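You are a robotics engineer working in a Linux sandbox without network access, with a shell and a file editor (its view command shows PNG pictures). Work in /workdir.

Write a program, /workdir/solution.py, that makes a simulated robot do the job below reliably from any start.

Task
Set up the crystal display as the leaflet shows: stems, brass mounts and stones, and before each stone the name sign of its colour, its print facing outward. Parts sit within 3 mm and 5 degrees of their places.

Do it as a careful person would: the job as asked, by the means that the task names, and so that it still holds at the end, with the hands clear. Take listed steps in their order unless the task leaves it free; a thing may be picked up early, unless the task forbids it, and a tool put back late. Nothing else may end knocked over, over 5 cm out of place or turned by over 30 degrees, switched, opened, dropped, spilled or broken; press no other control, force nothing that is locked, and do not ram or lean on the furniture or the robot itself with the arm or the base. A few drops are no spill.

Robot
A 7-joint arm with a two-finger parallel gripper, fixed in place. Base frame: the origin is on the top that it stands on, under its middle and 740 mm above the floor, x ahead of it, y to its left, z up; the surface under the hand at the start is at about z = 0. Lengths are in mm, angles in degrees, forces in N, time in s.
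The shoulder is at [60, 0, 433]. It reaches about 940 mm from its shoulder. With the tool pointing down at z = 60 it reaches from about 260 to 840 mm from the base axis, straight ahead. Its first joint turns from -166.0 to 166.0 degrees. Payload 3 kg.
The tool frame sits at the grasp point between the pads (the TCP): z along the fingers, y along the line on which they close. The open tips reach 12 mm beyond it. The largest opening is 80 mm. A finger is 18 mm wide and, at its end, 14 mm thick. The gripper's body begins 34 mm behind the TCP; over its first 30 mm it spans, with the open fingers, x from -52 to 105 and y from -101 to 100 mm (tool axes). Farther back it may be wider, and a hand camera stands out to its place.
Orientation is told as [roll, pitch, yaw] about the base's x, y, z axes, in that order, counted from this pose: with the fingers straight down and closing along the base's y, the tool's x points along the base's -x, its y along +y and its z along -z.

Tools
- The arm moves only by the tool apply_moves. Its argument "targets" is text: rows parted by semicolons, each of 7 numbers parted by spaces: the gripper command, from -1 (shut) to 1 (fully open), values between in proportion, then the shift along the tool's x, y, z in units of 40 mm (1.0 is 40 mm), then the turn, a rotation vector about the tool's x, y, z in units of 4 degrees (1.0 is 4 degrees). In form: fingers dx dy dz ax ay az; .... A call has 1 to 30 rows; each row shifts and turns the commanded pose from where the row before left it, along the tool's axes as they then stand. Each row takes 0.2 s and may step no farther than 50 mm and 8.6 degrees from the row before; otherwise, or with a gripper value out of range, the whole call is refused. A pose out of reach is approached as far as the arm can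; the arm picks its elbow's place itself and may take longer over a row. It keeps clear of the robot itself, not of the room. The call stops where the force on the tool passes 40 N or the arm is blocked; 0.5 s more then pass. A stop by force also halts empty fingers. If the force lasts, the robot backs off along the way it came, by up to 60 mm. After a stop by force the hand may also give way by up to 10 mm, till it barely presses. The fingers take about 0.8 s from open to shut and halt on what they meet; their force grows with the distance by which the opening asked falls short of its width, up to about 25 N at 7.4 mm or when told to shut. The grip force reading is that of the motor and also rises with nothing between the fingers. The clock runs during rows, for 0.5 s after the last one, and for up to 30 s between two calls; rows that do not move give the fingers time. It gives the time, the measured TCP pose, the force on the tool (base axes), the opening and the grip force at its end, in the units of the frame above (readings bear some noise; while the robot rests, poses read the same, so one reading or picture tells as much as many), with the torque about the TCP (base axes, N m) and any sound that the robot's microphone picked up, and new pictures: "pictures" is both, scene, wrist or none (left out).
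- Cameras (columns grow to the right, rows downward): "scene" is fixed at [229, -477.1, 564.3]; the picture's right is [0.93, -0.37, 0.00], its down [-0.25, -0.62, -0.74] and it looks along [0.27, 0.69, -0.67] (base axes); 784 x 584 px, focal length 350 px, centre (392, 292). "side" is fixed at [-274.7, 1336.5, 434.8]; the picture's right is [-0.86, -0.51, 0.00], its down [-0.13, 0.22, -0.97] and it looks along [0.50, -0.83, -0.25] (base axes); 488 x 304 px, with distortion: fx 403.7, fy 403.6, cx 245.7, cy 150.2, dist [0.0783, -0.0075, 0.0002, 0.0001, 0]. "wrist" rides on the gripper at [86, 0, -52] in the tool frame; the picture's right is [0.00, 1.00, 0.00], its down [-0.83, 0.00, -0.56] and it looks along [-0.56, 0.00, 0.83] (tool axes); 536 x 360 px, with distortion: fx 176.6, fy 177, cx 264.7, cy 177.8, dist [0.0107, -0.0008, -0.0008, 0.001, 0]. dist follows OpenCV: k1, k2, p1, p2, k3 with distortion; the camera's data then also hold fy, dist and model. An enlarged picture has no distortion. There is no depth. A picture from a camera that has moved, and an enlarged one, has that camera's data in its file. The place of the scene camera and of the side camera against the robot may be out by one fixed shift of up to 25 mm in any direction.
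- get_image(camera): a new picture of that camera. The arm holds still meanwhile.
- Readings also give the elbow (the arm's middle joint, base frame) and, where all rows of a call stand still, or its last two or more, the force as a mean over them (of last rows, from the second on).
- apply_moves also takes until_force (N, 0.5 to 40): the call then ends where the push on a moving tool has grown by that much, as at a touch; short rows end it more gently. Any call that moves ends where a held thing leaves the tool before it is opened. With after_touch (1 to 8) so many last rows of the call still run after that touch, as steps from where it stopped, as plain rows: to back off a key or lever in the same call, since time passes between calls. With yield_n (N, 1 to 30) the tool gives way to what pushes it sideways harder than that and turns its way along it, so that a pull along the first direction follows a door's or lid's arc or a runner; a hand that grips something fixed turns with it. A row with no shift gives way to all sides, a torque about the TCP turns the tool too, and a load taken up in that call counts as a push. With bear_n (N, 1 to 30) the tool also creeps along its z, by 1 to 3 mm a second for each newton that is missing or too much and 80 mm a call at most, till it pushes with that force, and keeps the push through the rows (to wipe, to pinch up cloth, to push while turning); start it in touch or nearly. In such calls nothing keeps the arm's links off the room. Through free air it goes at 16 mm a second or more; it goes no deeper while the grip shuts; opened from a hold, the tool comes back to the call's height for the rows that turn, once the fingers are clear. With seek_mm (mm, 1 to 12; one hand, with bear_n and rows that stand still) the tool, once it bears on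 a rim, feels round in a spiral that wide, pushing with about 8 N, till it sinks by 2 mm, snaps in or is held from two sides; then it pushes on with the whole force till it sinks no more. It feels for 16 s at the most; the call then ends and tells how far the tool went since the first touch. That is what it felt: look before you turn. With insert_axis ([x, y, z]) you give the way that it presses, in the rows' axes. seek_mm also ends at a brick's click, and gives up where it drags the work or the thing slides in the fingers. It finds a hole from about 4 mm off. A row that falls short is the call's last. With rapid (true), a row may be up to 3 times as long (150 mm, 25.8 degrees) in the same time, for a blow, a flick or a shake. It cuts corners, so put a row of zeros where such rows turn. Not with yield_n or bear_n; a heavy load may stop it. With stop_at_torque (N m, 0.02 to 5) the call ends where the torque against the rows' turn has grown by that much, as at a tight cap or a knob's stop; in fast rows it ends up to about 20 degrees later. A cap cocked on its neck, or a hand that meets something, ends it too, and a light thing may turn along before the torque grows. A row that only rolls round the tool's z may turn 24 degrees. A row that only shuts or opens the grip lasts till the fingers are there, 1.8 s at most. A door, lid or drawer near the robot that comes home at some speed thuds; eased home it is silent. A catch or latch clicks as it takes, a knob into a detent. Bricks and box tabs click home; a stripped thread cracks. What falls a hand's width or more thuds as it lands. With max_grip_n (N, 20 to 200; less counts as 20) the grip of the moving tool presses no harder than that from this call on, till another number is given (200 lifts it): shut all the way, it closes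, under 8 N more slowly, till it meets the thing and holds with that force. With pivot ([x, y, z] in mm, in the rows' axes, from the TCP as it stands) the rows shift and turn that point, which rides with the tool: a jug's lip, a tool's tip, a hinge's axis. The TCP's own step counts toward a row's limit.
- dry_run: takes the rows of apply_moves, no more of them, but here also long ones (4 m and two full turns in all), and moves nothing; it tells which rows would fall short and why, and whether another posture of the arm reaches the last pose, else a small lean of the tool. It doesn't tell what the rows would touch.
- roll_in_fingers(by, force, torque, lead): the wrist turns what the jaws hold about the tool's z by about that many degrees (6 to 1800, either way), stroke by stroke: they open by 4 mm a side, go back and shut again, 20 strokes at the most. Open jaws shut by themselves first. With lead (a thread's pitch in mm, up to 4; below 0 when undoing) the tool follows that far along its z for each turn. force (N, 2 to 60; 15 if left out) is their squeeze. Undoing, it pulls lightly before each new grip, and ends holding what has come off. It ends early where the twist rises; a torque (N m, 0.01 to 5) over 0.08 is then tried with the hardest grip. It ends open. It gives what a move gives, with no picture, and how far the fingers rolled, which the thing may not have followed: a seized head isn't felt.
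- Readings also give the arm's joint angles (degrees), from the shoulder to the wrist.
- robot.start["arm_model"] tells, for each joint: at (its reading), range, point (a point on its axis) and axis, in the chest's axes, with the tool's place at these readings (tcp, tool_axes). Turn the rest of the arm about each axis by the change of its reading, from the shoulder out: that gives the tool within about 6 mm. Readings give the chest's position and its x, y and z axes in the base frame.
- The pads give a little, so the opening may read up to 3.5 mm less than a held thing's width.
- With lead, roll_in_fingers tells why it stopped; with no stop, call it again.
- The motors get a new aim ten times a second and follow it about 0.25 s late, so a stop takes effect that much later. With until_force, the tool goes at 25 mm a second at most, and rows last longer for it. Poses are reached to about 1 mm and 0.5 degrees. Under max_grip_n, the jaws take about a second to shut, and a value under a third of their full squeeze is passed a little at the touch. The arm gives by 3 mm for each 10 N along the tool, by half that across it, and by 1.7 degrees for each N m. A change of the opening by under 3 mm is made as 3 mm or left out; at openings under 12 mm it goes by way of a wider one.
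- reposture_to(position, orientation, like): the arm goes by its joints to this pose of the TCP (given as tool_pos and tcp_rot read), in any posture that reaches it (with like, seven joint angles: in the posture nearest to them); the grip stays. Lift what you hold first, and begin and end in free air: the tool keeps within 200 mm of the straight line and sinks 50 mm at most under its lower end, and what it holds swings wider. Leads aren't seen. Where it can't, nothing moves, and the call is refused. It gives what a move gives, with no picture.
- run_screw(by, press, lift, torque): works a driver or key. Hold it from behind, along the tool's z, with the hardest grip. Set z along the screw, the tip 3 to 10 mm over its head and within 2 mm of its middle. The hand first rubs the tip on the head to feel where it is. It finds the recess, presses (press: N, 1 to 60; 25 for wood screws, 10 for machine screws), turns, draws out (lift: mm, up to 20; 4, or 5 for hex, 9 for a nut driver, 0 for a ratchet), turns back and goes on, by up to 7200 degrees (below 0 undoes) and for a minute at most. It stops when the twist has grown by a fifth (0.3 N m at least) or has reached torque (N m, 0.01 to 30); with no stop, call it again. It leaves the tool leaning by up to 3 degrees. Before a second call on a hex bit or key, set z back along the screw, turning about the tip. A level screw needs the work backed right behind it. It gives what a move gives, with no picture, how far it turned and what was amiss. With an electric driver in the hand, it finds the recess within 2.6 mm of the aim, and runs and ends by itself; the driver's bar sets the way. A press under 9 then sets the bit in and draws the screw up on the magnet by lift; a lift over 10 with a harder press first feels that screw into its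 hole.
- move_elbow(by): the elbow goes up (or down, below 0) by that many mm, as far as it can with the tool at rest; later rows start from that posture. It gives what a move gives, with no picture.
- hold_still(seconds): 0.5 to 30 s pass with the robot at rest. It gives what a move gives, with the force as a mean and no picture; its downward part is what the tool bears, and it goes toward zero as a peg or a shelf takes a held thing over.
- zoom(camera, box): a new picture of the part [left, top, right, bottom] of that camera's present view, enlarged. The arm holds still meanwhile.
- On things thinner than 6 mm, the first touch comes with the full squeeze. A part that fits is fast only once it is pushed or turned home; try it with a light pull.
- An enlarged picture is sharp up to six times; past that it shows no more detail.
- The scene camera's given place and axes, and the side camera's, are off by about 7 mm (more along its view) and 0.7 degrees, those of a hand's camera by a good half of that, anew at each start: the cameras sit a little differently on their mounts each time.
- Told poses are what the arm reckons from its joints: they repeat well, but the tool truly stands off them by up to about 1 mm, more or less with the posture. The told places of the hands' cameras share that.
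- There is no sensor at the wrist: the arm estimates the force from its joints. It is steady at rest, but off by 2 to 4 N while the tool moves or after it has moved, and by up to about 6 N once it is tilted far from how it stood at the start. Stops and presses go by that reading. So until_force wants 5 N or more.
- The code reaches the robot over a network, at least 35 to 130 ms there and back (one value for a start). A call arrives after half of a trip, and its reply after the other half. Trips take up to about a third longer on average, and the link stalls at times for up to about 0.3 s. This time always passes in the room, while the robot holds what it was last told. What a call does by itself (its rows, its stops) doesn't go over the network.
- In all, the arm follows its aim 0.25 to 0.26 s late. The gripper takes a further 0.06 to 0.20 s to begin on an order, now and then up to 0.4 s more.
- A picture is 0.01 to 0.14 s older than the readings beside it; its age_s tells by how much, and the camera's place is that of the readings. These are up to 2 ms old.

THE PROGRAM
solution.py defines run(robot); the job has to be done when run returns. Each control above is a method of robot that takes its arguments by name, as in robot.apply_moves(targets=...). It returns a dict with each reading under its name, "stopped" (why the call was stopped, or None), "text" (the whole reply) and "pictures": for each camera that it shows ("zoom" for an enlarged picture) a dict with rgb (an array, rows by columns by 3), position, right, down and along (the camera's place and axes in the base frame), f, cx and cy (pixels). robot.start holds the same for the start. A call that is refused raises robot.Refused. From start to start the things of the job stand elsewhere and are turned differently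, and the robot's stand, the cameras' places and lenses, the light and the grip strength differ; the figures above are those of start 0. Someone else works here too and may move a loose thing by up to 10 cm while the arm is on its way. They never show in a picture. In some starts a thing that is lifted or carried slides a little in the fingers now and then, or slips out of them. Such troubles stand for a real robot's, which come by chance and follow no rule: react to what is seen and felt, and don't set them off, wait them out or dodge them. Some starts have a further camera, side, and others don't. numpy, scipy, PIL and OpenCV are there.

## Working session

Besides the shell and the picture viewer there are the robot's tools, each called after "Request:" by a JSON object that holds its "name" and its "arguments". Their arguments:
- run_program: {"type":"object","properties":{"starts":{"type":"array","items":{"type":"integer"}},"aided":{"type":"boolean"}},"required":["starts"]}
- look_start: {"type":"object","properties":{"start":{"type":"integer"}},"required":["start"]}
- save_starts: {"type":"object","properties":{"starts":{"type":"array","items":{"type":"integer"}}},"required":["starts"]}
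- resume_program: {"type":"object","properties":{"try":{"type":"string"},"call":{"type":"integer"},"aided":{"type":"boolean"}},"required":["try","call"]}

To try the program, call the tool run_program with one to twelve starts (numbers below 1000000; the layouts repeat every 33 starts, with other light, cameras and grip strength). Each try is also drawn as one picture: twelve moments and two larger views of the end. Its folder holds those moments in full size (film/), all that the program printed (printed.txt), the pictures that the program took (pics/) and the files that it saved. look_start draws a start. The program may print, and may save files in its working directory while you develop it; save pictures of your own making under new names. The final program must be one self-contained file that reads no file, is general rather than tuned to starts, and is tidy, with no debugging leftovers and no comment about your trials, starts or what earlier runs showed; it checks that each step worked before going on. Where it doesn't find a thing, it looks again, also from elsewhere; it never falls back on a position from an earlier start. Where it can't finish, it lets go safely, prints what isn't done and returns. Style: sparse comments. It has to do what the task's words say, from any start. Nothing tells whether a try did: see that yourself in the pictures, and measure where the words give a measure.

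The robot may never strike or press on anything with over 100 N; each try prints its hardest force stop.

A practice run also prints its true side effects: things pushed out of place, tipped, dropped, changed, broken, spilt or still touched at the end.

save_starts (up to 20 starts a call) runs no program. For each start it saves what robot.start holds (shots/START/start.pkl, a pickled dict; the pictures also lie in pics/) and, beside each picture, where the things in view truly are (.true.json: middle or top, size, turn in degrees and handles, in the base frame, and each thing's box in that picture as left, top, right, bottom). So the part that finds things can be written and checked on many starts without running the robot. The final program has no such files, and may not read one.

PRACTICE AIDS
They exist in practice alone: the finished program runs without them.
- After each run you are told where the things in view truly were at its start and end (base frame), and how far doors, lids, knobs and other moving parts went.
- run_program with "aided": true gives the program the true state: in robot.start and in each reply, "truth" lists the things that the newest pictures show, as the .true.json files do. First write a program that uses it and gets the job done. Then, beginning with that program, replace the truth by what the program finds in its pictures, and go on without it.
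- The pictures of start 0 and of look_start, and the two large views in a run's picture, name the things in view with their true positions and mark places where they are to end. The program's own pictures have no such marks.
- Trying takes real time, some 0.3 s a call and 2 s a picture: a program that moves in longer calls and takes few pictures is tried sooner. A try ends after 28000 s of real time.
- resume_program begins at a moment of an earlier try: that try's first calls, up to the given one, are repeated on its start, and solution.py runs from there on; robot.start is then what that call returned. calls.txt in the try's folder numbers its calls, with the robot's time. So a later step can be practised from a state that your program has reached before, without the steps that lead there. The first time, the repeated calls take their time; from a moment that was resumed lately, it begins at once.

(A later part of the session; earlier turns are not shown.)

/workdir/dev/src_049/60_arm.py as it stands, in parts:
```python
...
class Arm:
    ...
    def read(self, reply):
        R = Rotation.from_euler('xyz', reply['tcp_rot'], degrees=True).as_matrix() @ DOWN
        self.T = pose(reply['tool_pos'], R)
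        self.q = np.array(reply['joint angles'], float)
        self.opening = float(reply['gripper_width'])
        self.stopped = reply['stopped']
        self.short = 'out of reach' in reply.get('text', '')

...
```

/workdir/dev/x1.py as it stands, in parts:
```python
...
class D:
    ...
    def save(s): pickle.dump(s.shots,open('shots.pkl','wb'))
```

View /tmp/a.png

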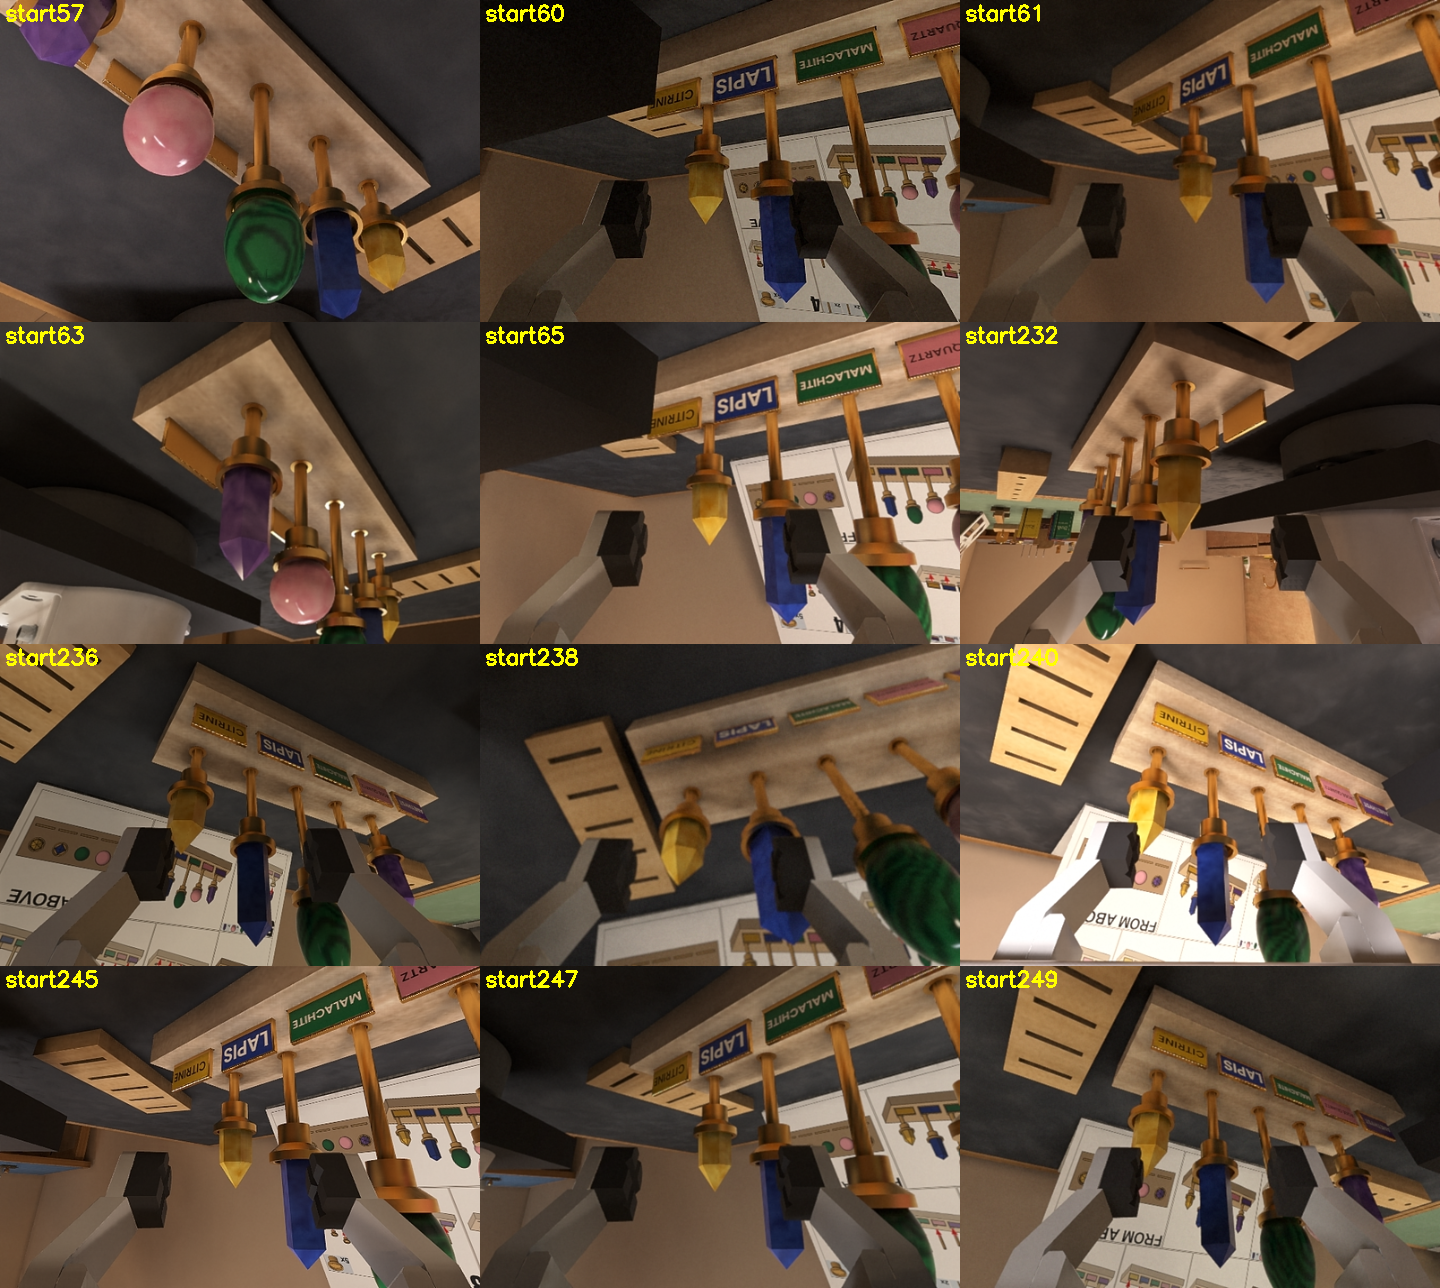

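```bash
cd /workdir && sed -n 755,860p runs/051_start247/calls.txt | cut -c1-220; echo ======; sed -n 680,712p runs/051_start57/calls.txt | cut -c1-220; echo =====; sed -n 655,675p runs/051_start65/calls.txt | cut -c1-220; ls runs/051_start247
```

```text
755 1137.8 s apply_moves
756 1139.1 s apply_moves
757 1140.2 s apply_moves
758 1141.0 s apply_moves
759 1141.0 s zoom
760 1144.3 s apply_moves
761 1146.0 s reposture_to
762 1147.5 s reposture_to
763 1149.2 s reposture_to
764 1149.2 s get_image
765 1149.7 s zoom
766 1153.3 s apply_moves
767 1153.4 s zoom
768 1157.0 s apply_moves
769 1158.5 s apply_moves
770 1159.5 s apply_moves
771 1163.2 s apply_moves
772 1166.1 s reposture_to
773 1167.7 s reposture_to
774 1168.9 s apply_moves
775 1170.4 s reposture_to
776 1171.9 s reposture_to
777 1172.0 s get_image
778 1174.3 s reposture_to
779 1174.4 s zoom
780 1177.5 s reposture_to
781 1180.0 s reposture_to
782 1180.0 s zoom
783 1183.0 s reposture_to
784 1183.1 s zoom
785 1192.3 s apply_moves
786 1196.4 s reposture_to
787 1199.7 s reposture_to
788 1200.7 s reposture_to
789 1204.5 s apply_moves
790 1206.9 s apply_moves
791 1208.0 s reposture_to
792 1210.7 s reposture_to
793 1213.4 s reposture_to
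794 1213.4 s get_image
795 1215.2 s reposture_to
796 1215.2 s zoom
797 1218.6 s reposture_to
798 1221.5 s reposture_to
799 1221.5 s zoom
800 1223.5 s reposture_to
801 1224.9 s reposture_to
802 1225.9 s reposture_to
803 1225.9 s zoom
804 1235.4 s apply_moves
805 1237.2 s reposture_to
806 1238.9 s reposture_to
807 1239.8 s reposture_to
808 1245.0 s apply_moves
809 1246.3 s apply_moves
810 1247.1 s apply_moves
811 1253.6 s apply_moves
812 1254.6 s apply_moves
813 1255.3 s apply_moves
814 1258.8 s apply_moves
815 1260.5 s reposture_to
816 1262.2 s reposture_to
817 1262.2 s get_image
818 1265.1 s reposture_to
819 1267.3 s reposture_to
820 1267.4 s zoom
821 1270.7 s reposture_to
822 1273.3 s reposture_to
823 1273.4 s zoom
824 1275.0 s reposture_to
825 1276.8 s reposture_to
826 1276.9 s zoom
827 1287.3 s apply_moves
828 1290.1 s reposture_to
829 1292.8 s reposture_to
830 1295.6 s reposture_to
831 1295.6 s get_image
832 1296.1 s zoom
833 1301.0 s apply_moves
834 1301.0 s zoom
835 1304.3 s apply_moves
836 1305.9 s apply_moves
837 1306.8 s apply_moves
838 1311.0 s apply_moves
839 1312.8 s reposture_to
840 1314.8 s reposture_to
841 1316.2 s reposture_to
842 1316.2 s zoom
843 1320.1 s apply_moves
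844 1324.3 s apply_moves
845 1325.0 s apply_moves
846 1326.3 s apply_moves
847 1327.3 s apply_moves
848 1328.2 s apply_moves
849 1329.8 s reposture_to
850 1329.9 s get_image
851 1332.1 s reposture_to
852 1333.2 s reposture_to
853 1333.3 s zoom
854 1336.6 s reposture_to
855 1339.3 s reposture_to
856 1339.4 s zoom
857 1341.8 s reposture_to
858 1341.9 s zoom
859 1348.2 s apply_moves
860 1349.5 s reposture_to
======
680 1059.3 s reposture_to
681 1064.5 s apply_moves
682 1065.9 s apply_moves
683 1066.7 s apply_moves
684 1069.5 s apply_moves
685 1070.5 s apply_moves
686 1071.3 s apply_moves
687 1074.9 s apply_moves
688 1077.5 s reposture_to
689 1080.3 s reposture_to
690 1083.1 s reposture_to
691 1084.2 s reposture_to
692 1084.3 s zoom
693 1087.8 s apply_moves
694 1087.9 s zoom
695 1089.4 s apply_moves
696 1092.0 s apply_moves
697 1098.4 s apply_moves
698 1099.2 s apply_moves
699 1100.7 s apply_moves
700 1101.7 s apply_moves
701 1102.7 s apply_moves
702 1102.8 s zoom
703 1104.6 s reposture_to
704 1106.3 s reposture_to
705 1108.8 s reposture_to
706 1111.0 s reposture_to
707 1111.0 s get_image
708 1113.5 s reposture_to
709 1115.5 s reposture_to
710 1117.3 s reposture_to
711 1119.2 s reposture_to
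712 1119.3 s zoom
=====
655 1013.4 s apply_moves
656 1015.4 s reposture_to
657 1017.8 s reposture_to
658 1019.3 s reposture_to
659 1019.4 s get_image
660 1019.9 s zoom
661 1023.2 s apply_moves
662 1023.3 s zoom
663 1027.4 s apply_moves
664 1028.1 s apply_moves
665 1028.9 s apply_moves
666 1030.5 s apply_moves
667 1031.5 s apply_moves
668 1034.5 s apply_moves
669 1035.7 s apply_moves
670 1036.9 s apply_moves
671 1038.3 s reposture_to
672 1041.0 s reposture_to
673 1043.7 s reposture_to
674 1043.8 s get_image
675 1045.6 s reposture_to
calls.txt
film
film.png
pics
printed.txt
solution.py
```

```bash
cd /workdir/dev && cat > /tmp/m.py <<'EOF'
import sys,glob,re,cv2,numpy as np
from PIL import Image
def pics(name):
    d='/workdir/runs/'+name
    calls=[l.split() for l in open(d+'/calls.txt') if l[0].isdigit()]
    idx=[int(c[0]) for c in calls if c[3] in('zoom','get_image')]
    files=sorted(glob.glob(d+'/pics/*.png'),key=lambda f:int(f.split('/')[-1].split('_')[0]))
    return dict(zip(idx[::-1],files[::-1]))
def montage(items,out,cols=4):
    t=[cv2.putText(cv2.resize(np.array(Image.open(f).convert('RGB')),(400,268)),l,(5,20),0,.6,(255,255,0),2) for l,f in items]
    while len(t)%cols:t.append(0*t[0])
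    Image.fromarray(np.vstack([np.hstack(t[k:k+cols]) for k in range(0,len(t),cols)])).save(out)
p=pics('051_start247');q=pics('051_start65')
montage([('247 c%d'%c,p[c]) for c in sorted(p) if c in(765,767,777,779,796,820,832,842,850,853)]+[('65 c%d'%c,q[c]) for c in sorted(q) if 659<c<=690][:6],'/tmp/b.png')
for s in(57,63,232):
    print(s,sorted(glob.glob('/workdir/runs/051_start%d/film/*'%s)))
EOF
python /tmp/m.py
```

```text
57 ['/workdir/runs/051_start57/film/00_0s.png', '/workdir/runs/051_start57/film/01_61s.png', '/workdir/runs/051_start57/film/02_110s.png', '/workdir/runs/051_start57/film/03_174s.png', '/workdir/runs/051_start57/film/04_243s.png', '/workdir/runs/051_start57/film/05_383s.png', '/workdir/runs/051_start57/film/06_529s.png', '/workdir/runs/051_start57/film/07_764s.png', '/workdir/runs/051_start57/film/08_895s.png', '/workdir/runs/051_start57/film/09_1106s.png', '/workdir/runs/051_start57/film/10_1294s.png', '/workdir/runs/051_start57/film/11_1560s.png']
63 ['/workdir/runs/051_start63/film/00_0s.png', '/workdir/runs/051_start63/film/01_49s.png', '/workdir/runs/051_start63/film/02_111s.png', '/workdir/runs/051_start63/film/03_156s.png', '/workdir/runs/051_start63/film/04_217s.png', '/workdir/runs/051_start63/film/05_300s.png', '/workdir/runs/051_start63/film/06_466s.png', '/workdir/runs/051_start63/film/07_640s.png', '/workdir/runs/051_start63/film/08_791s.png', '/workdir/runs/051_start63/film/09_924s.png', '/workdir/runs/051_start63/film/10_1139s.png', '/workdir/runs/051_start63/film/11_1288s.png']
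232 ['/workdir/runs/051_start232/film/00_0s.png', '/workdir/runs/051_start232/film/01_52s.png', '/workdir/runs/051_start232/film/02_92s.png', '/workdir/runs/051_start232/film/03_147s.png', '/workdir/runs/051_start232/film/04_209s.png', '/workdir/runs/051_start232/film/05_294s.png', '/workdir/runs/051_start232/film/06_452s.png', '/workdir/runs/051_start232/film/07_622s.png', '/workdir/runs/051_start232/film/08_812s.png', '/workdir/runs/051_start232/film/09_948s.png', '/workdir/runs/051_start232/film/10_1112s.png', '/workdir/runs/051_start232/film/11_1239s.png']
```

View /tmp/b.png

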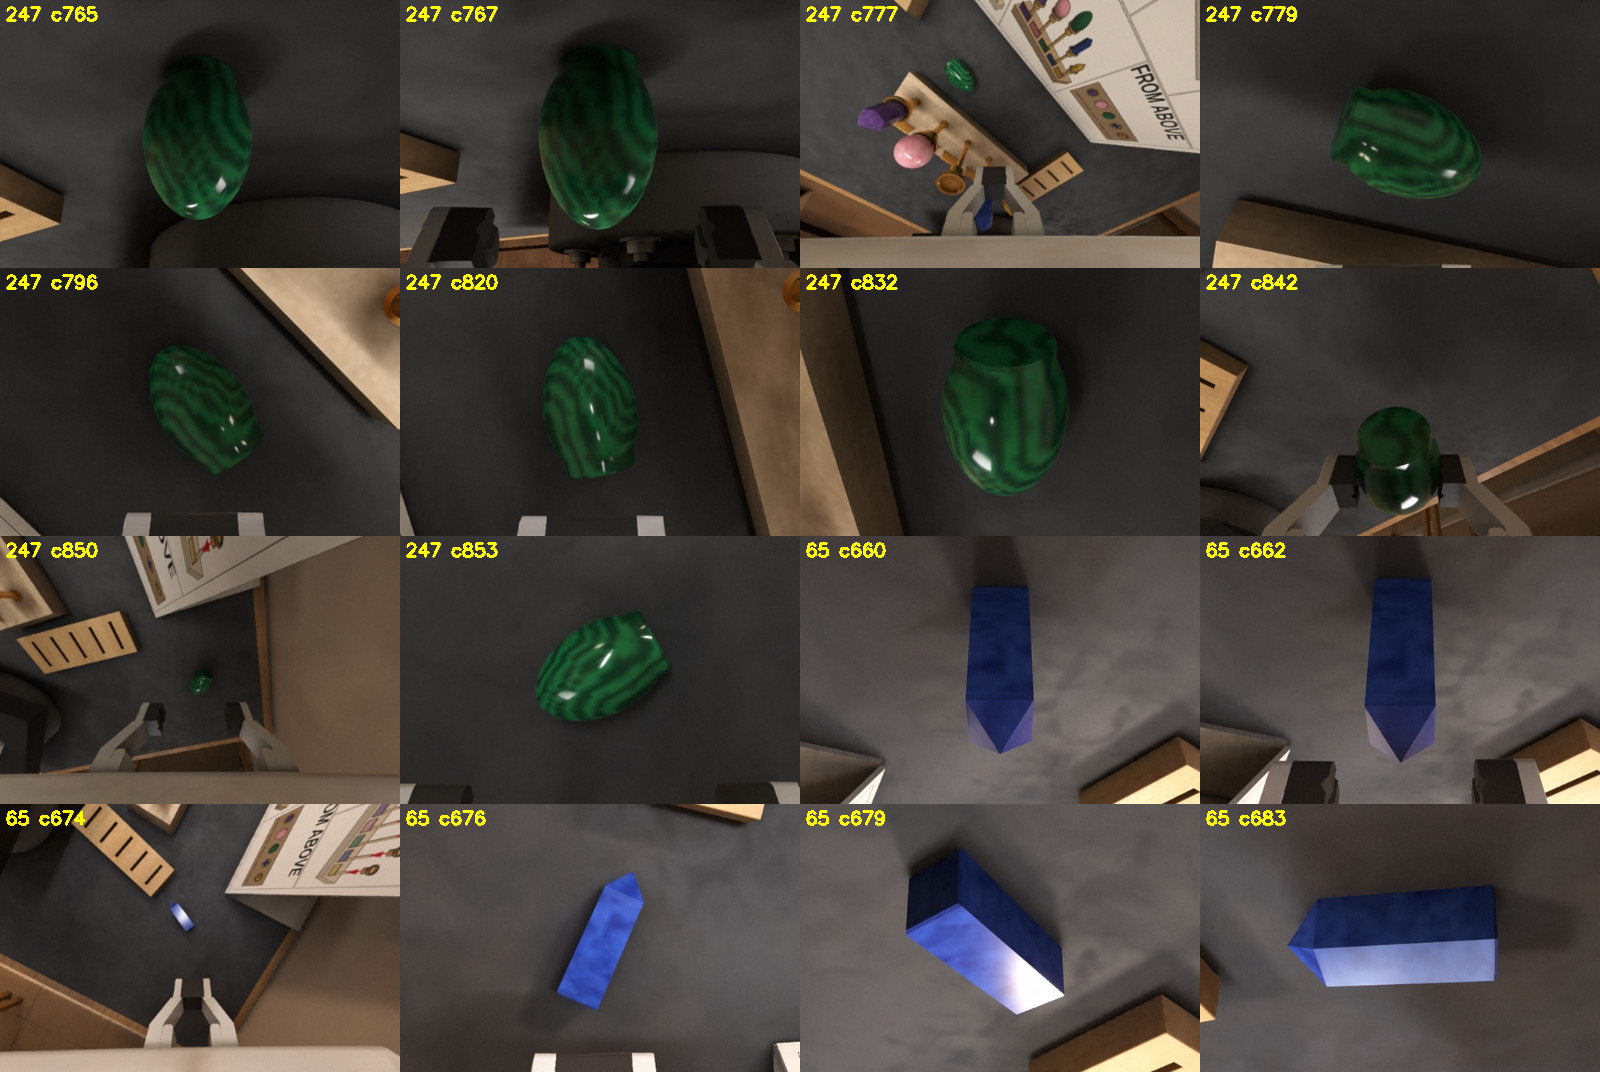

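```bash
cd /workdir/dev && cat > /tmp/m2.py <<'EOF'
exec(open('/tmp/m.py').read().split("p=pics(")[0])
items=[]
for s in (57,63,232):
    p=pics('051_start%d'%s);ks=sorted(p)[-10:]
    items+=[('%d c%d'%(s,c),p[c]) for c in ks[-8:]] if s!=232 else [('%d c%d'%(s,c),p[c]) for c in ks[:8]]
montage(items,'/tmp/c.png')
p=pics('051_start57')
montage([('57 c%d'%c,p[c]) for c in sorted(p) if 640<c<=735][:20],'/tmp/d.png')
EOF
python /tmp/m2.py
```

```text
(no output)
```

View /tmp/c.png

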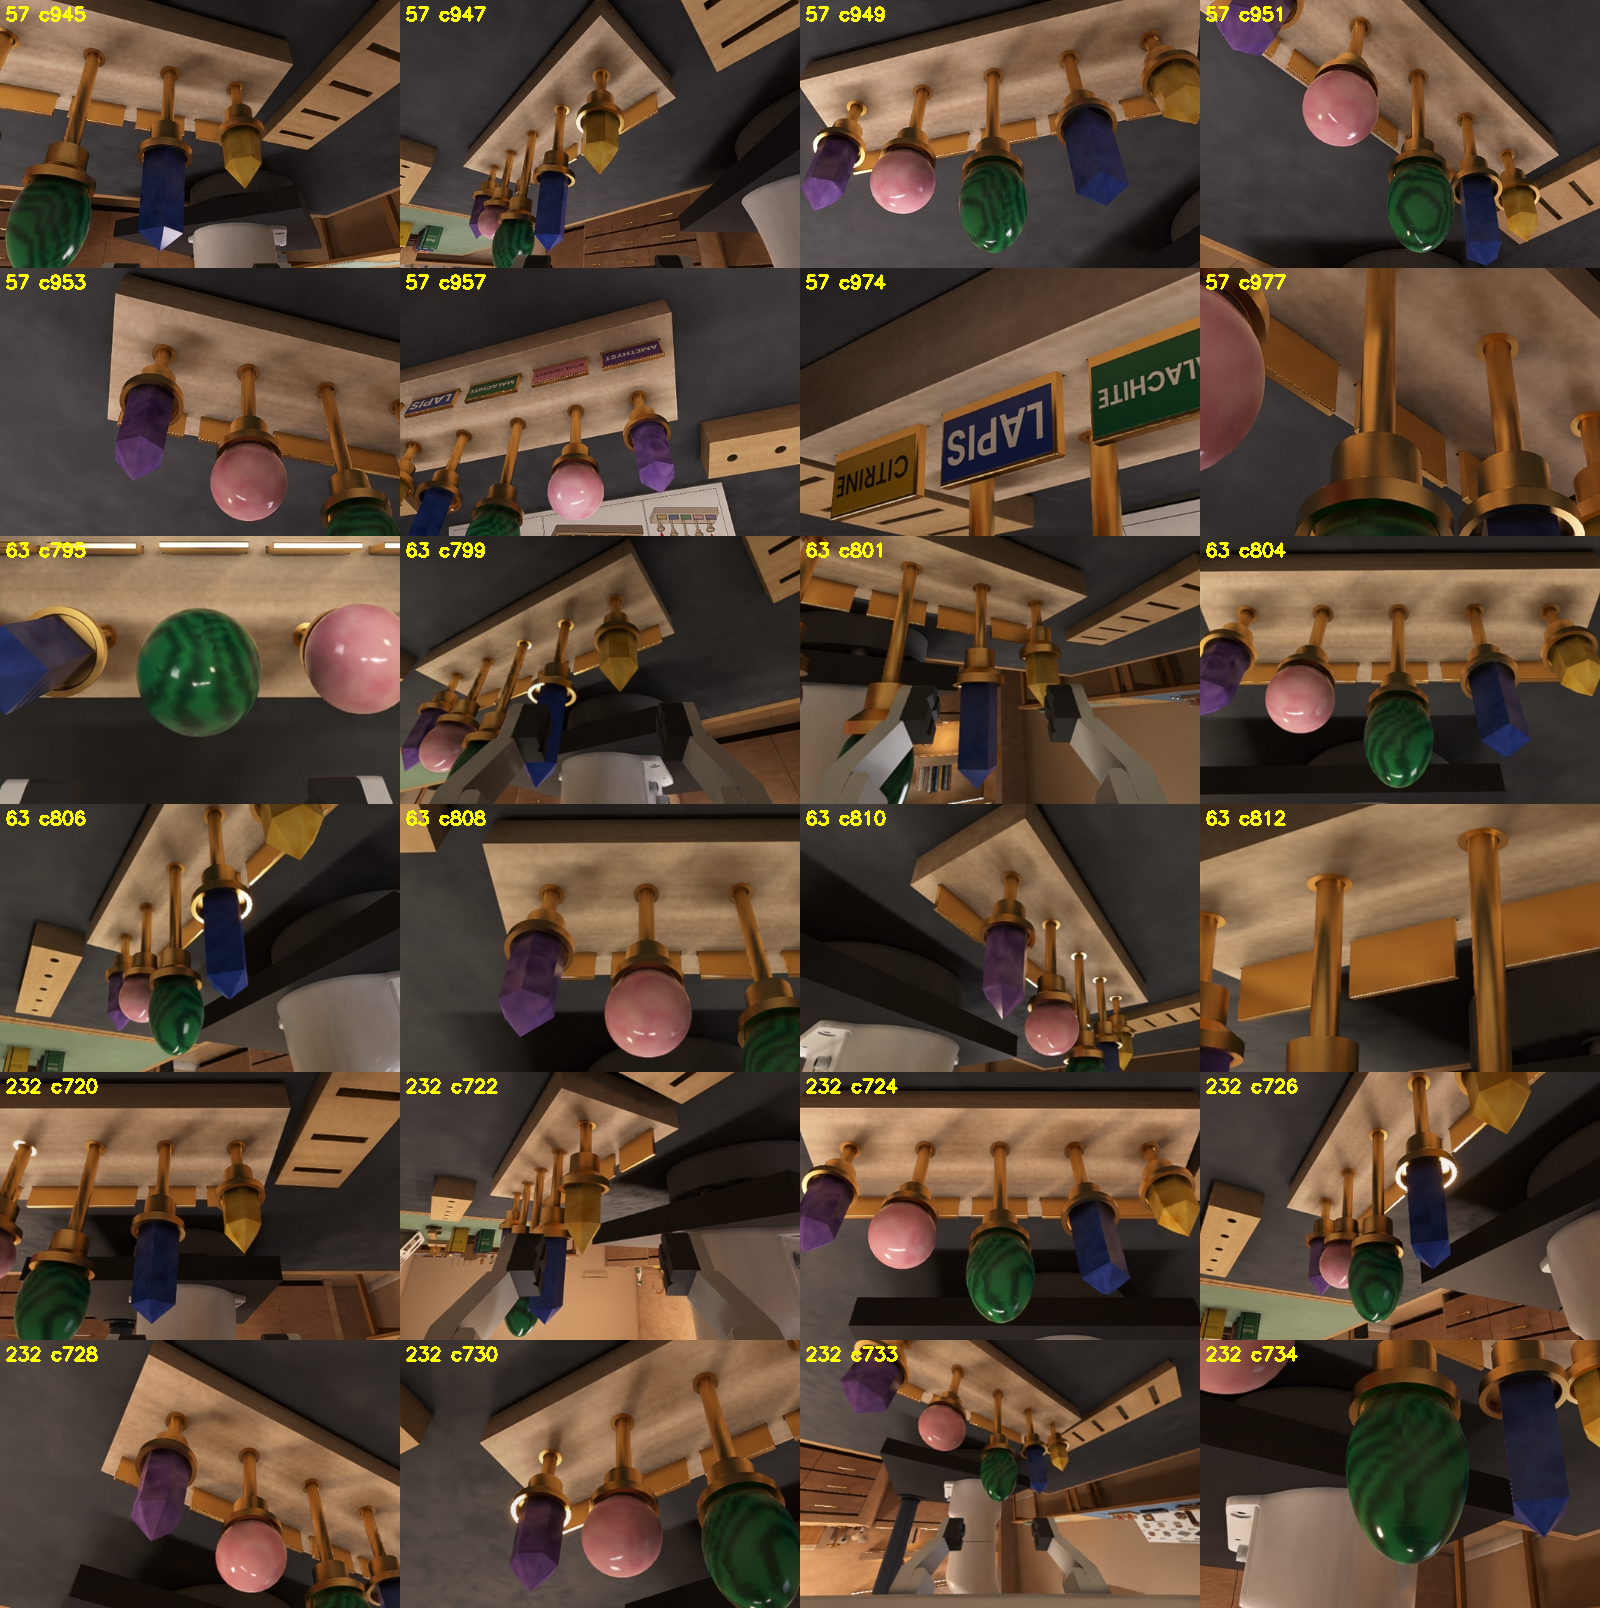

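View /tmp/d.png

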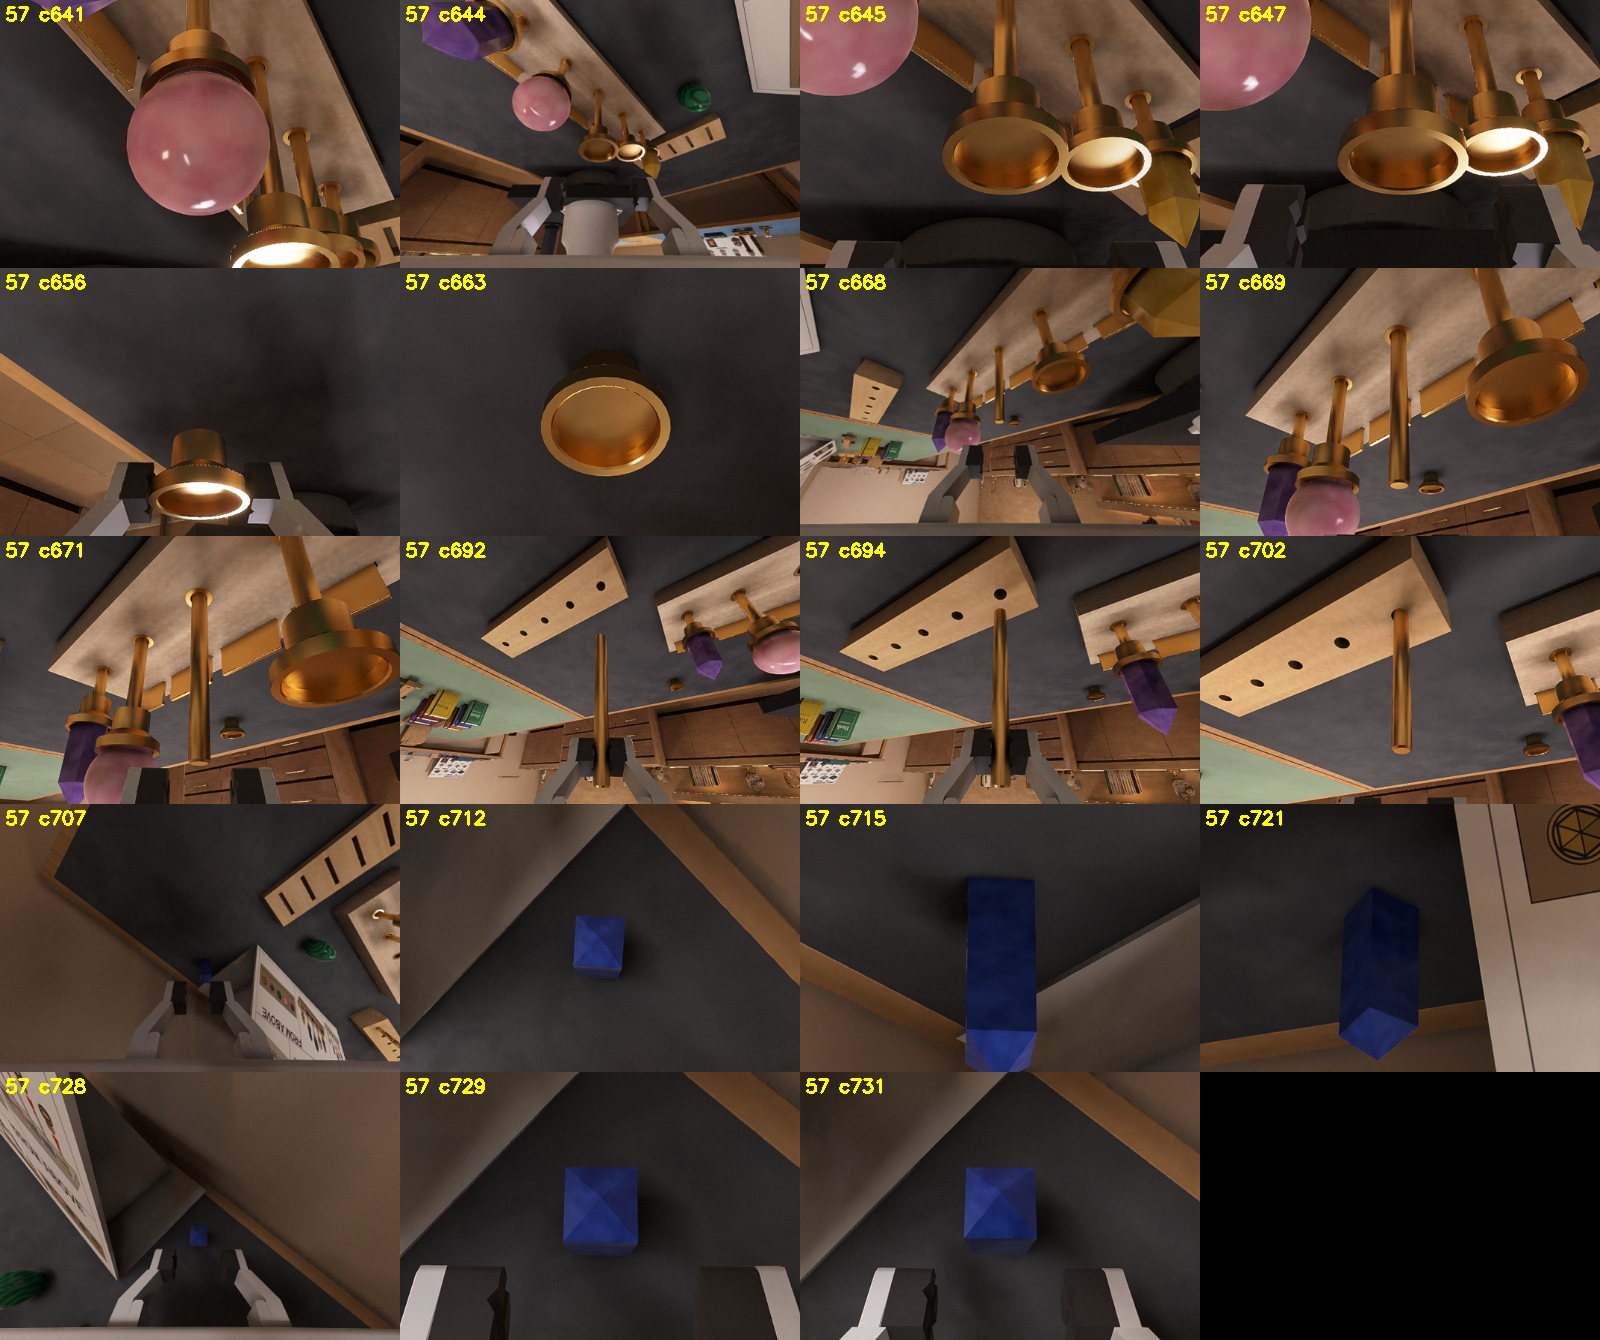

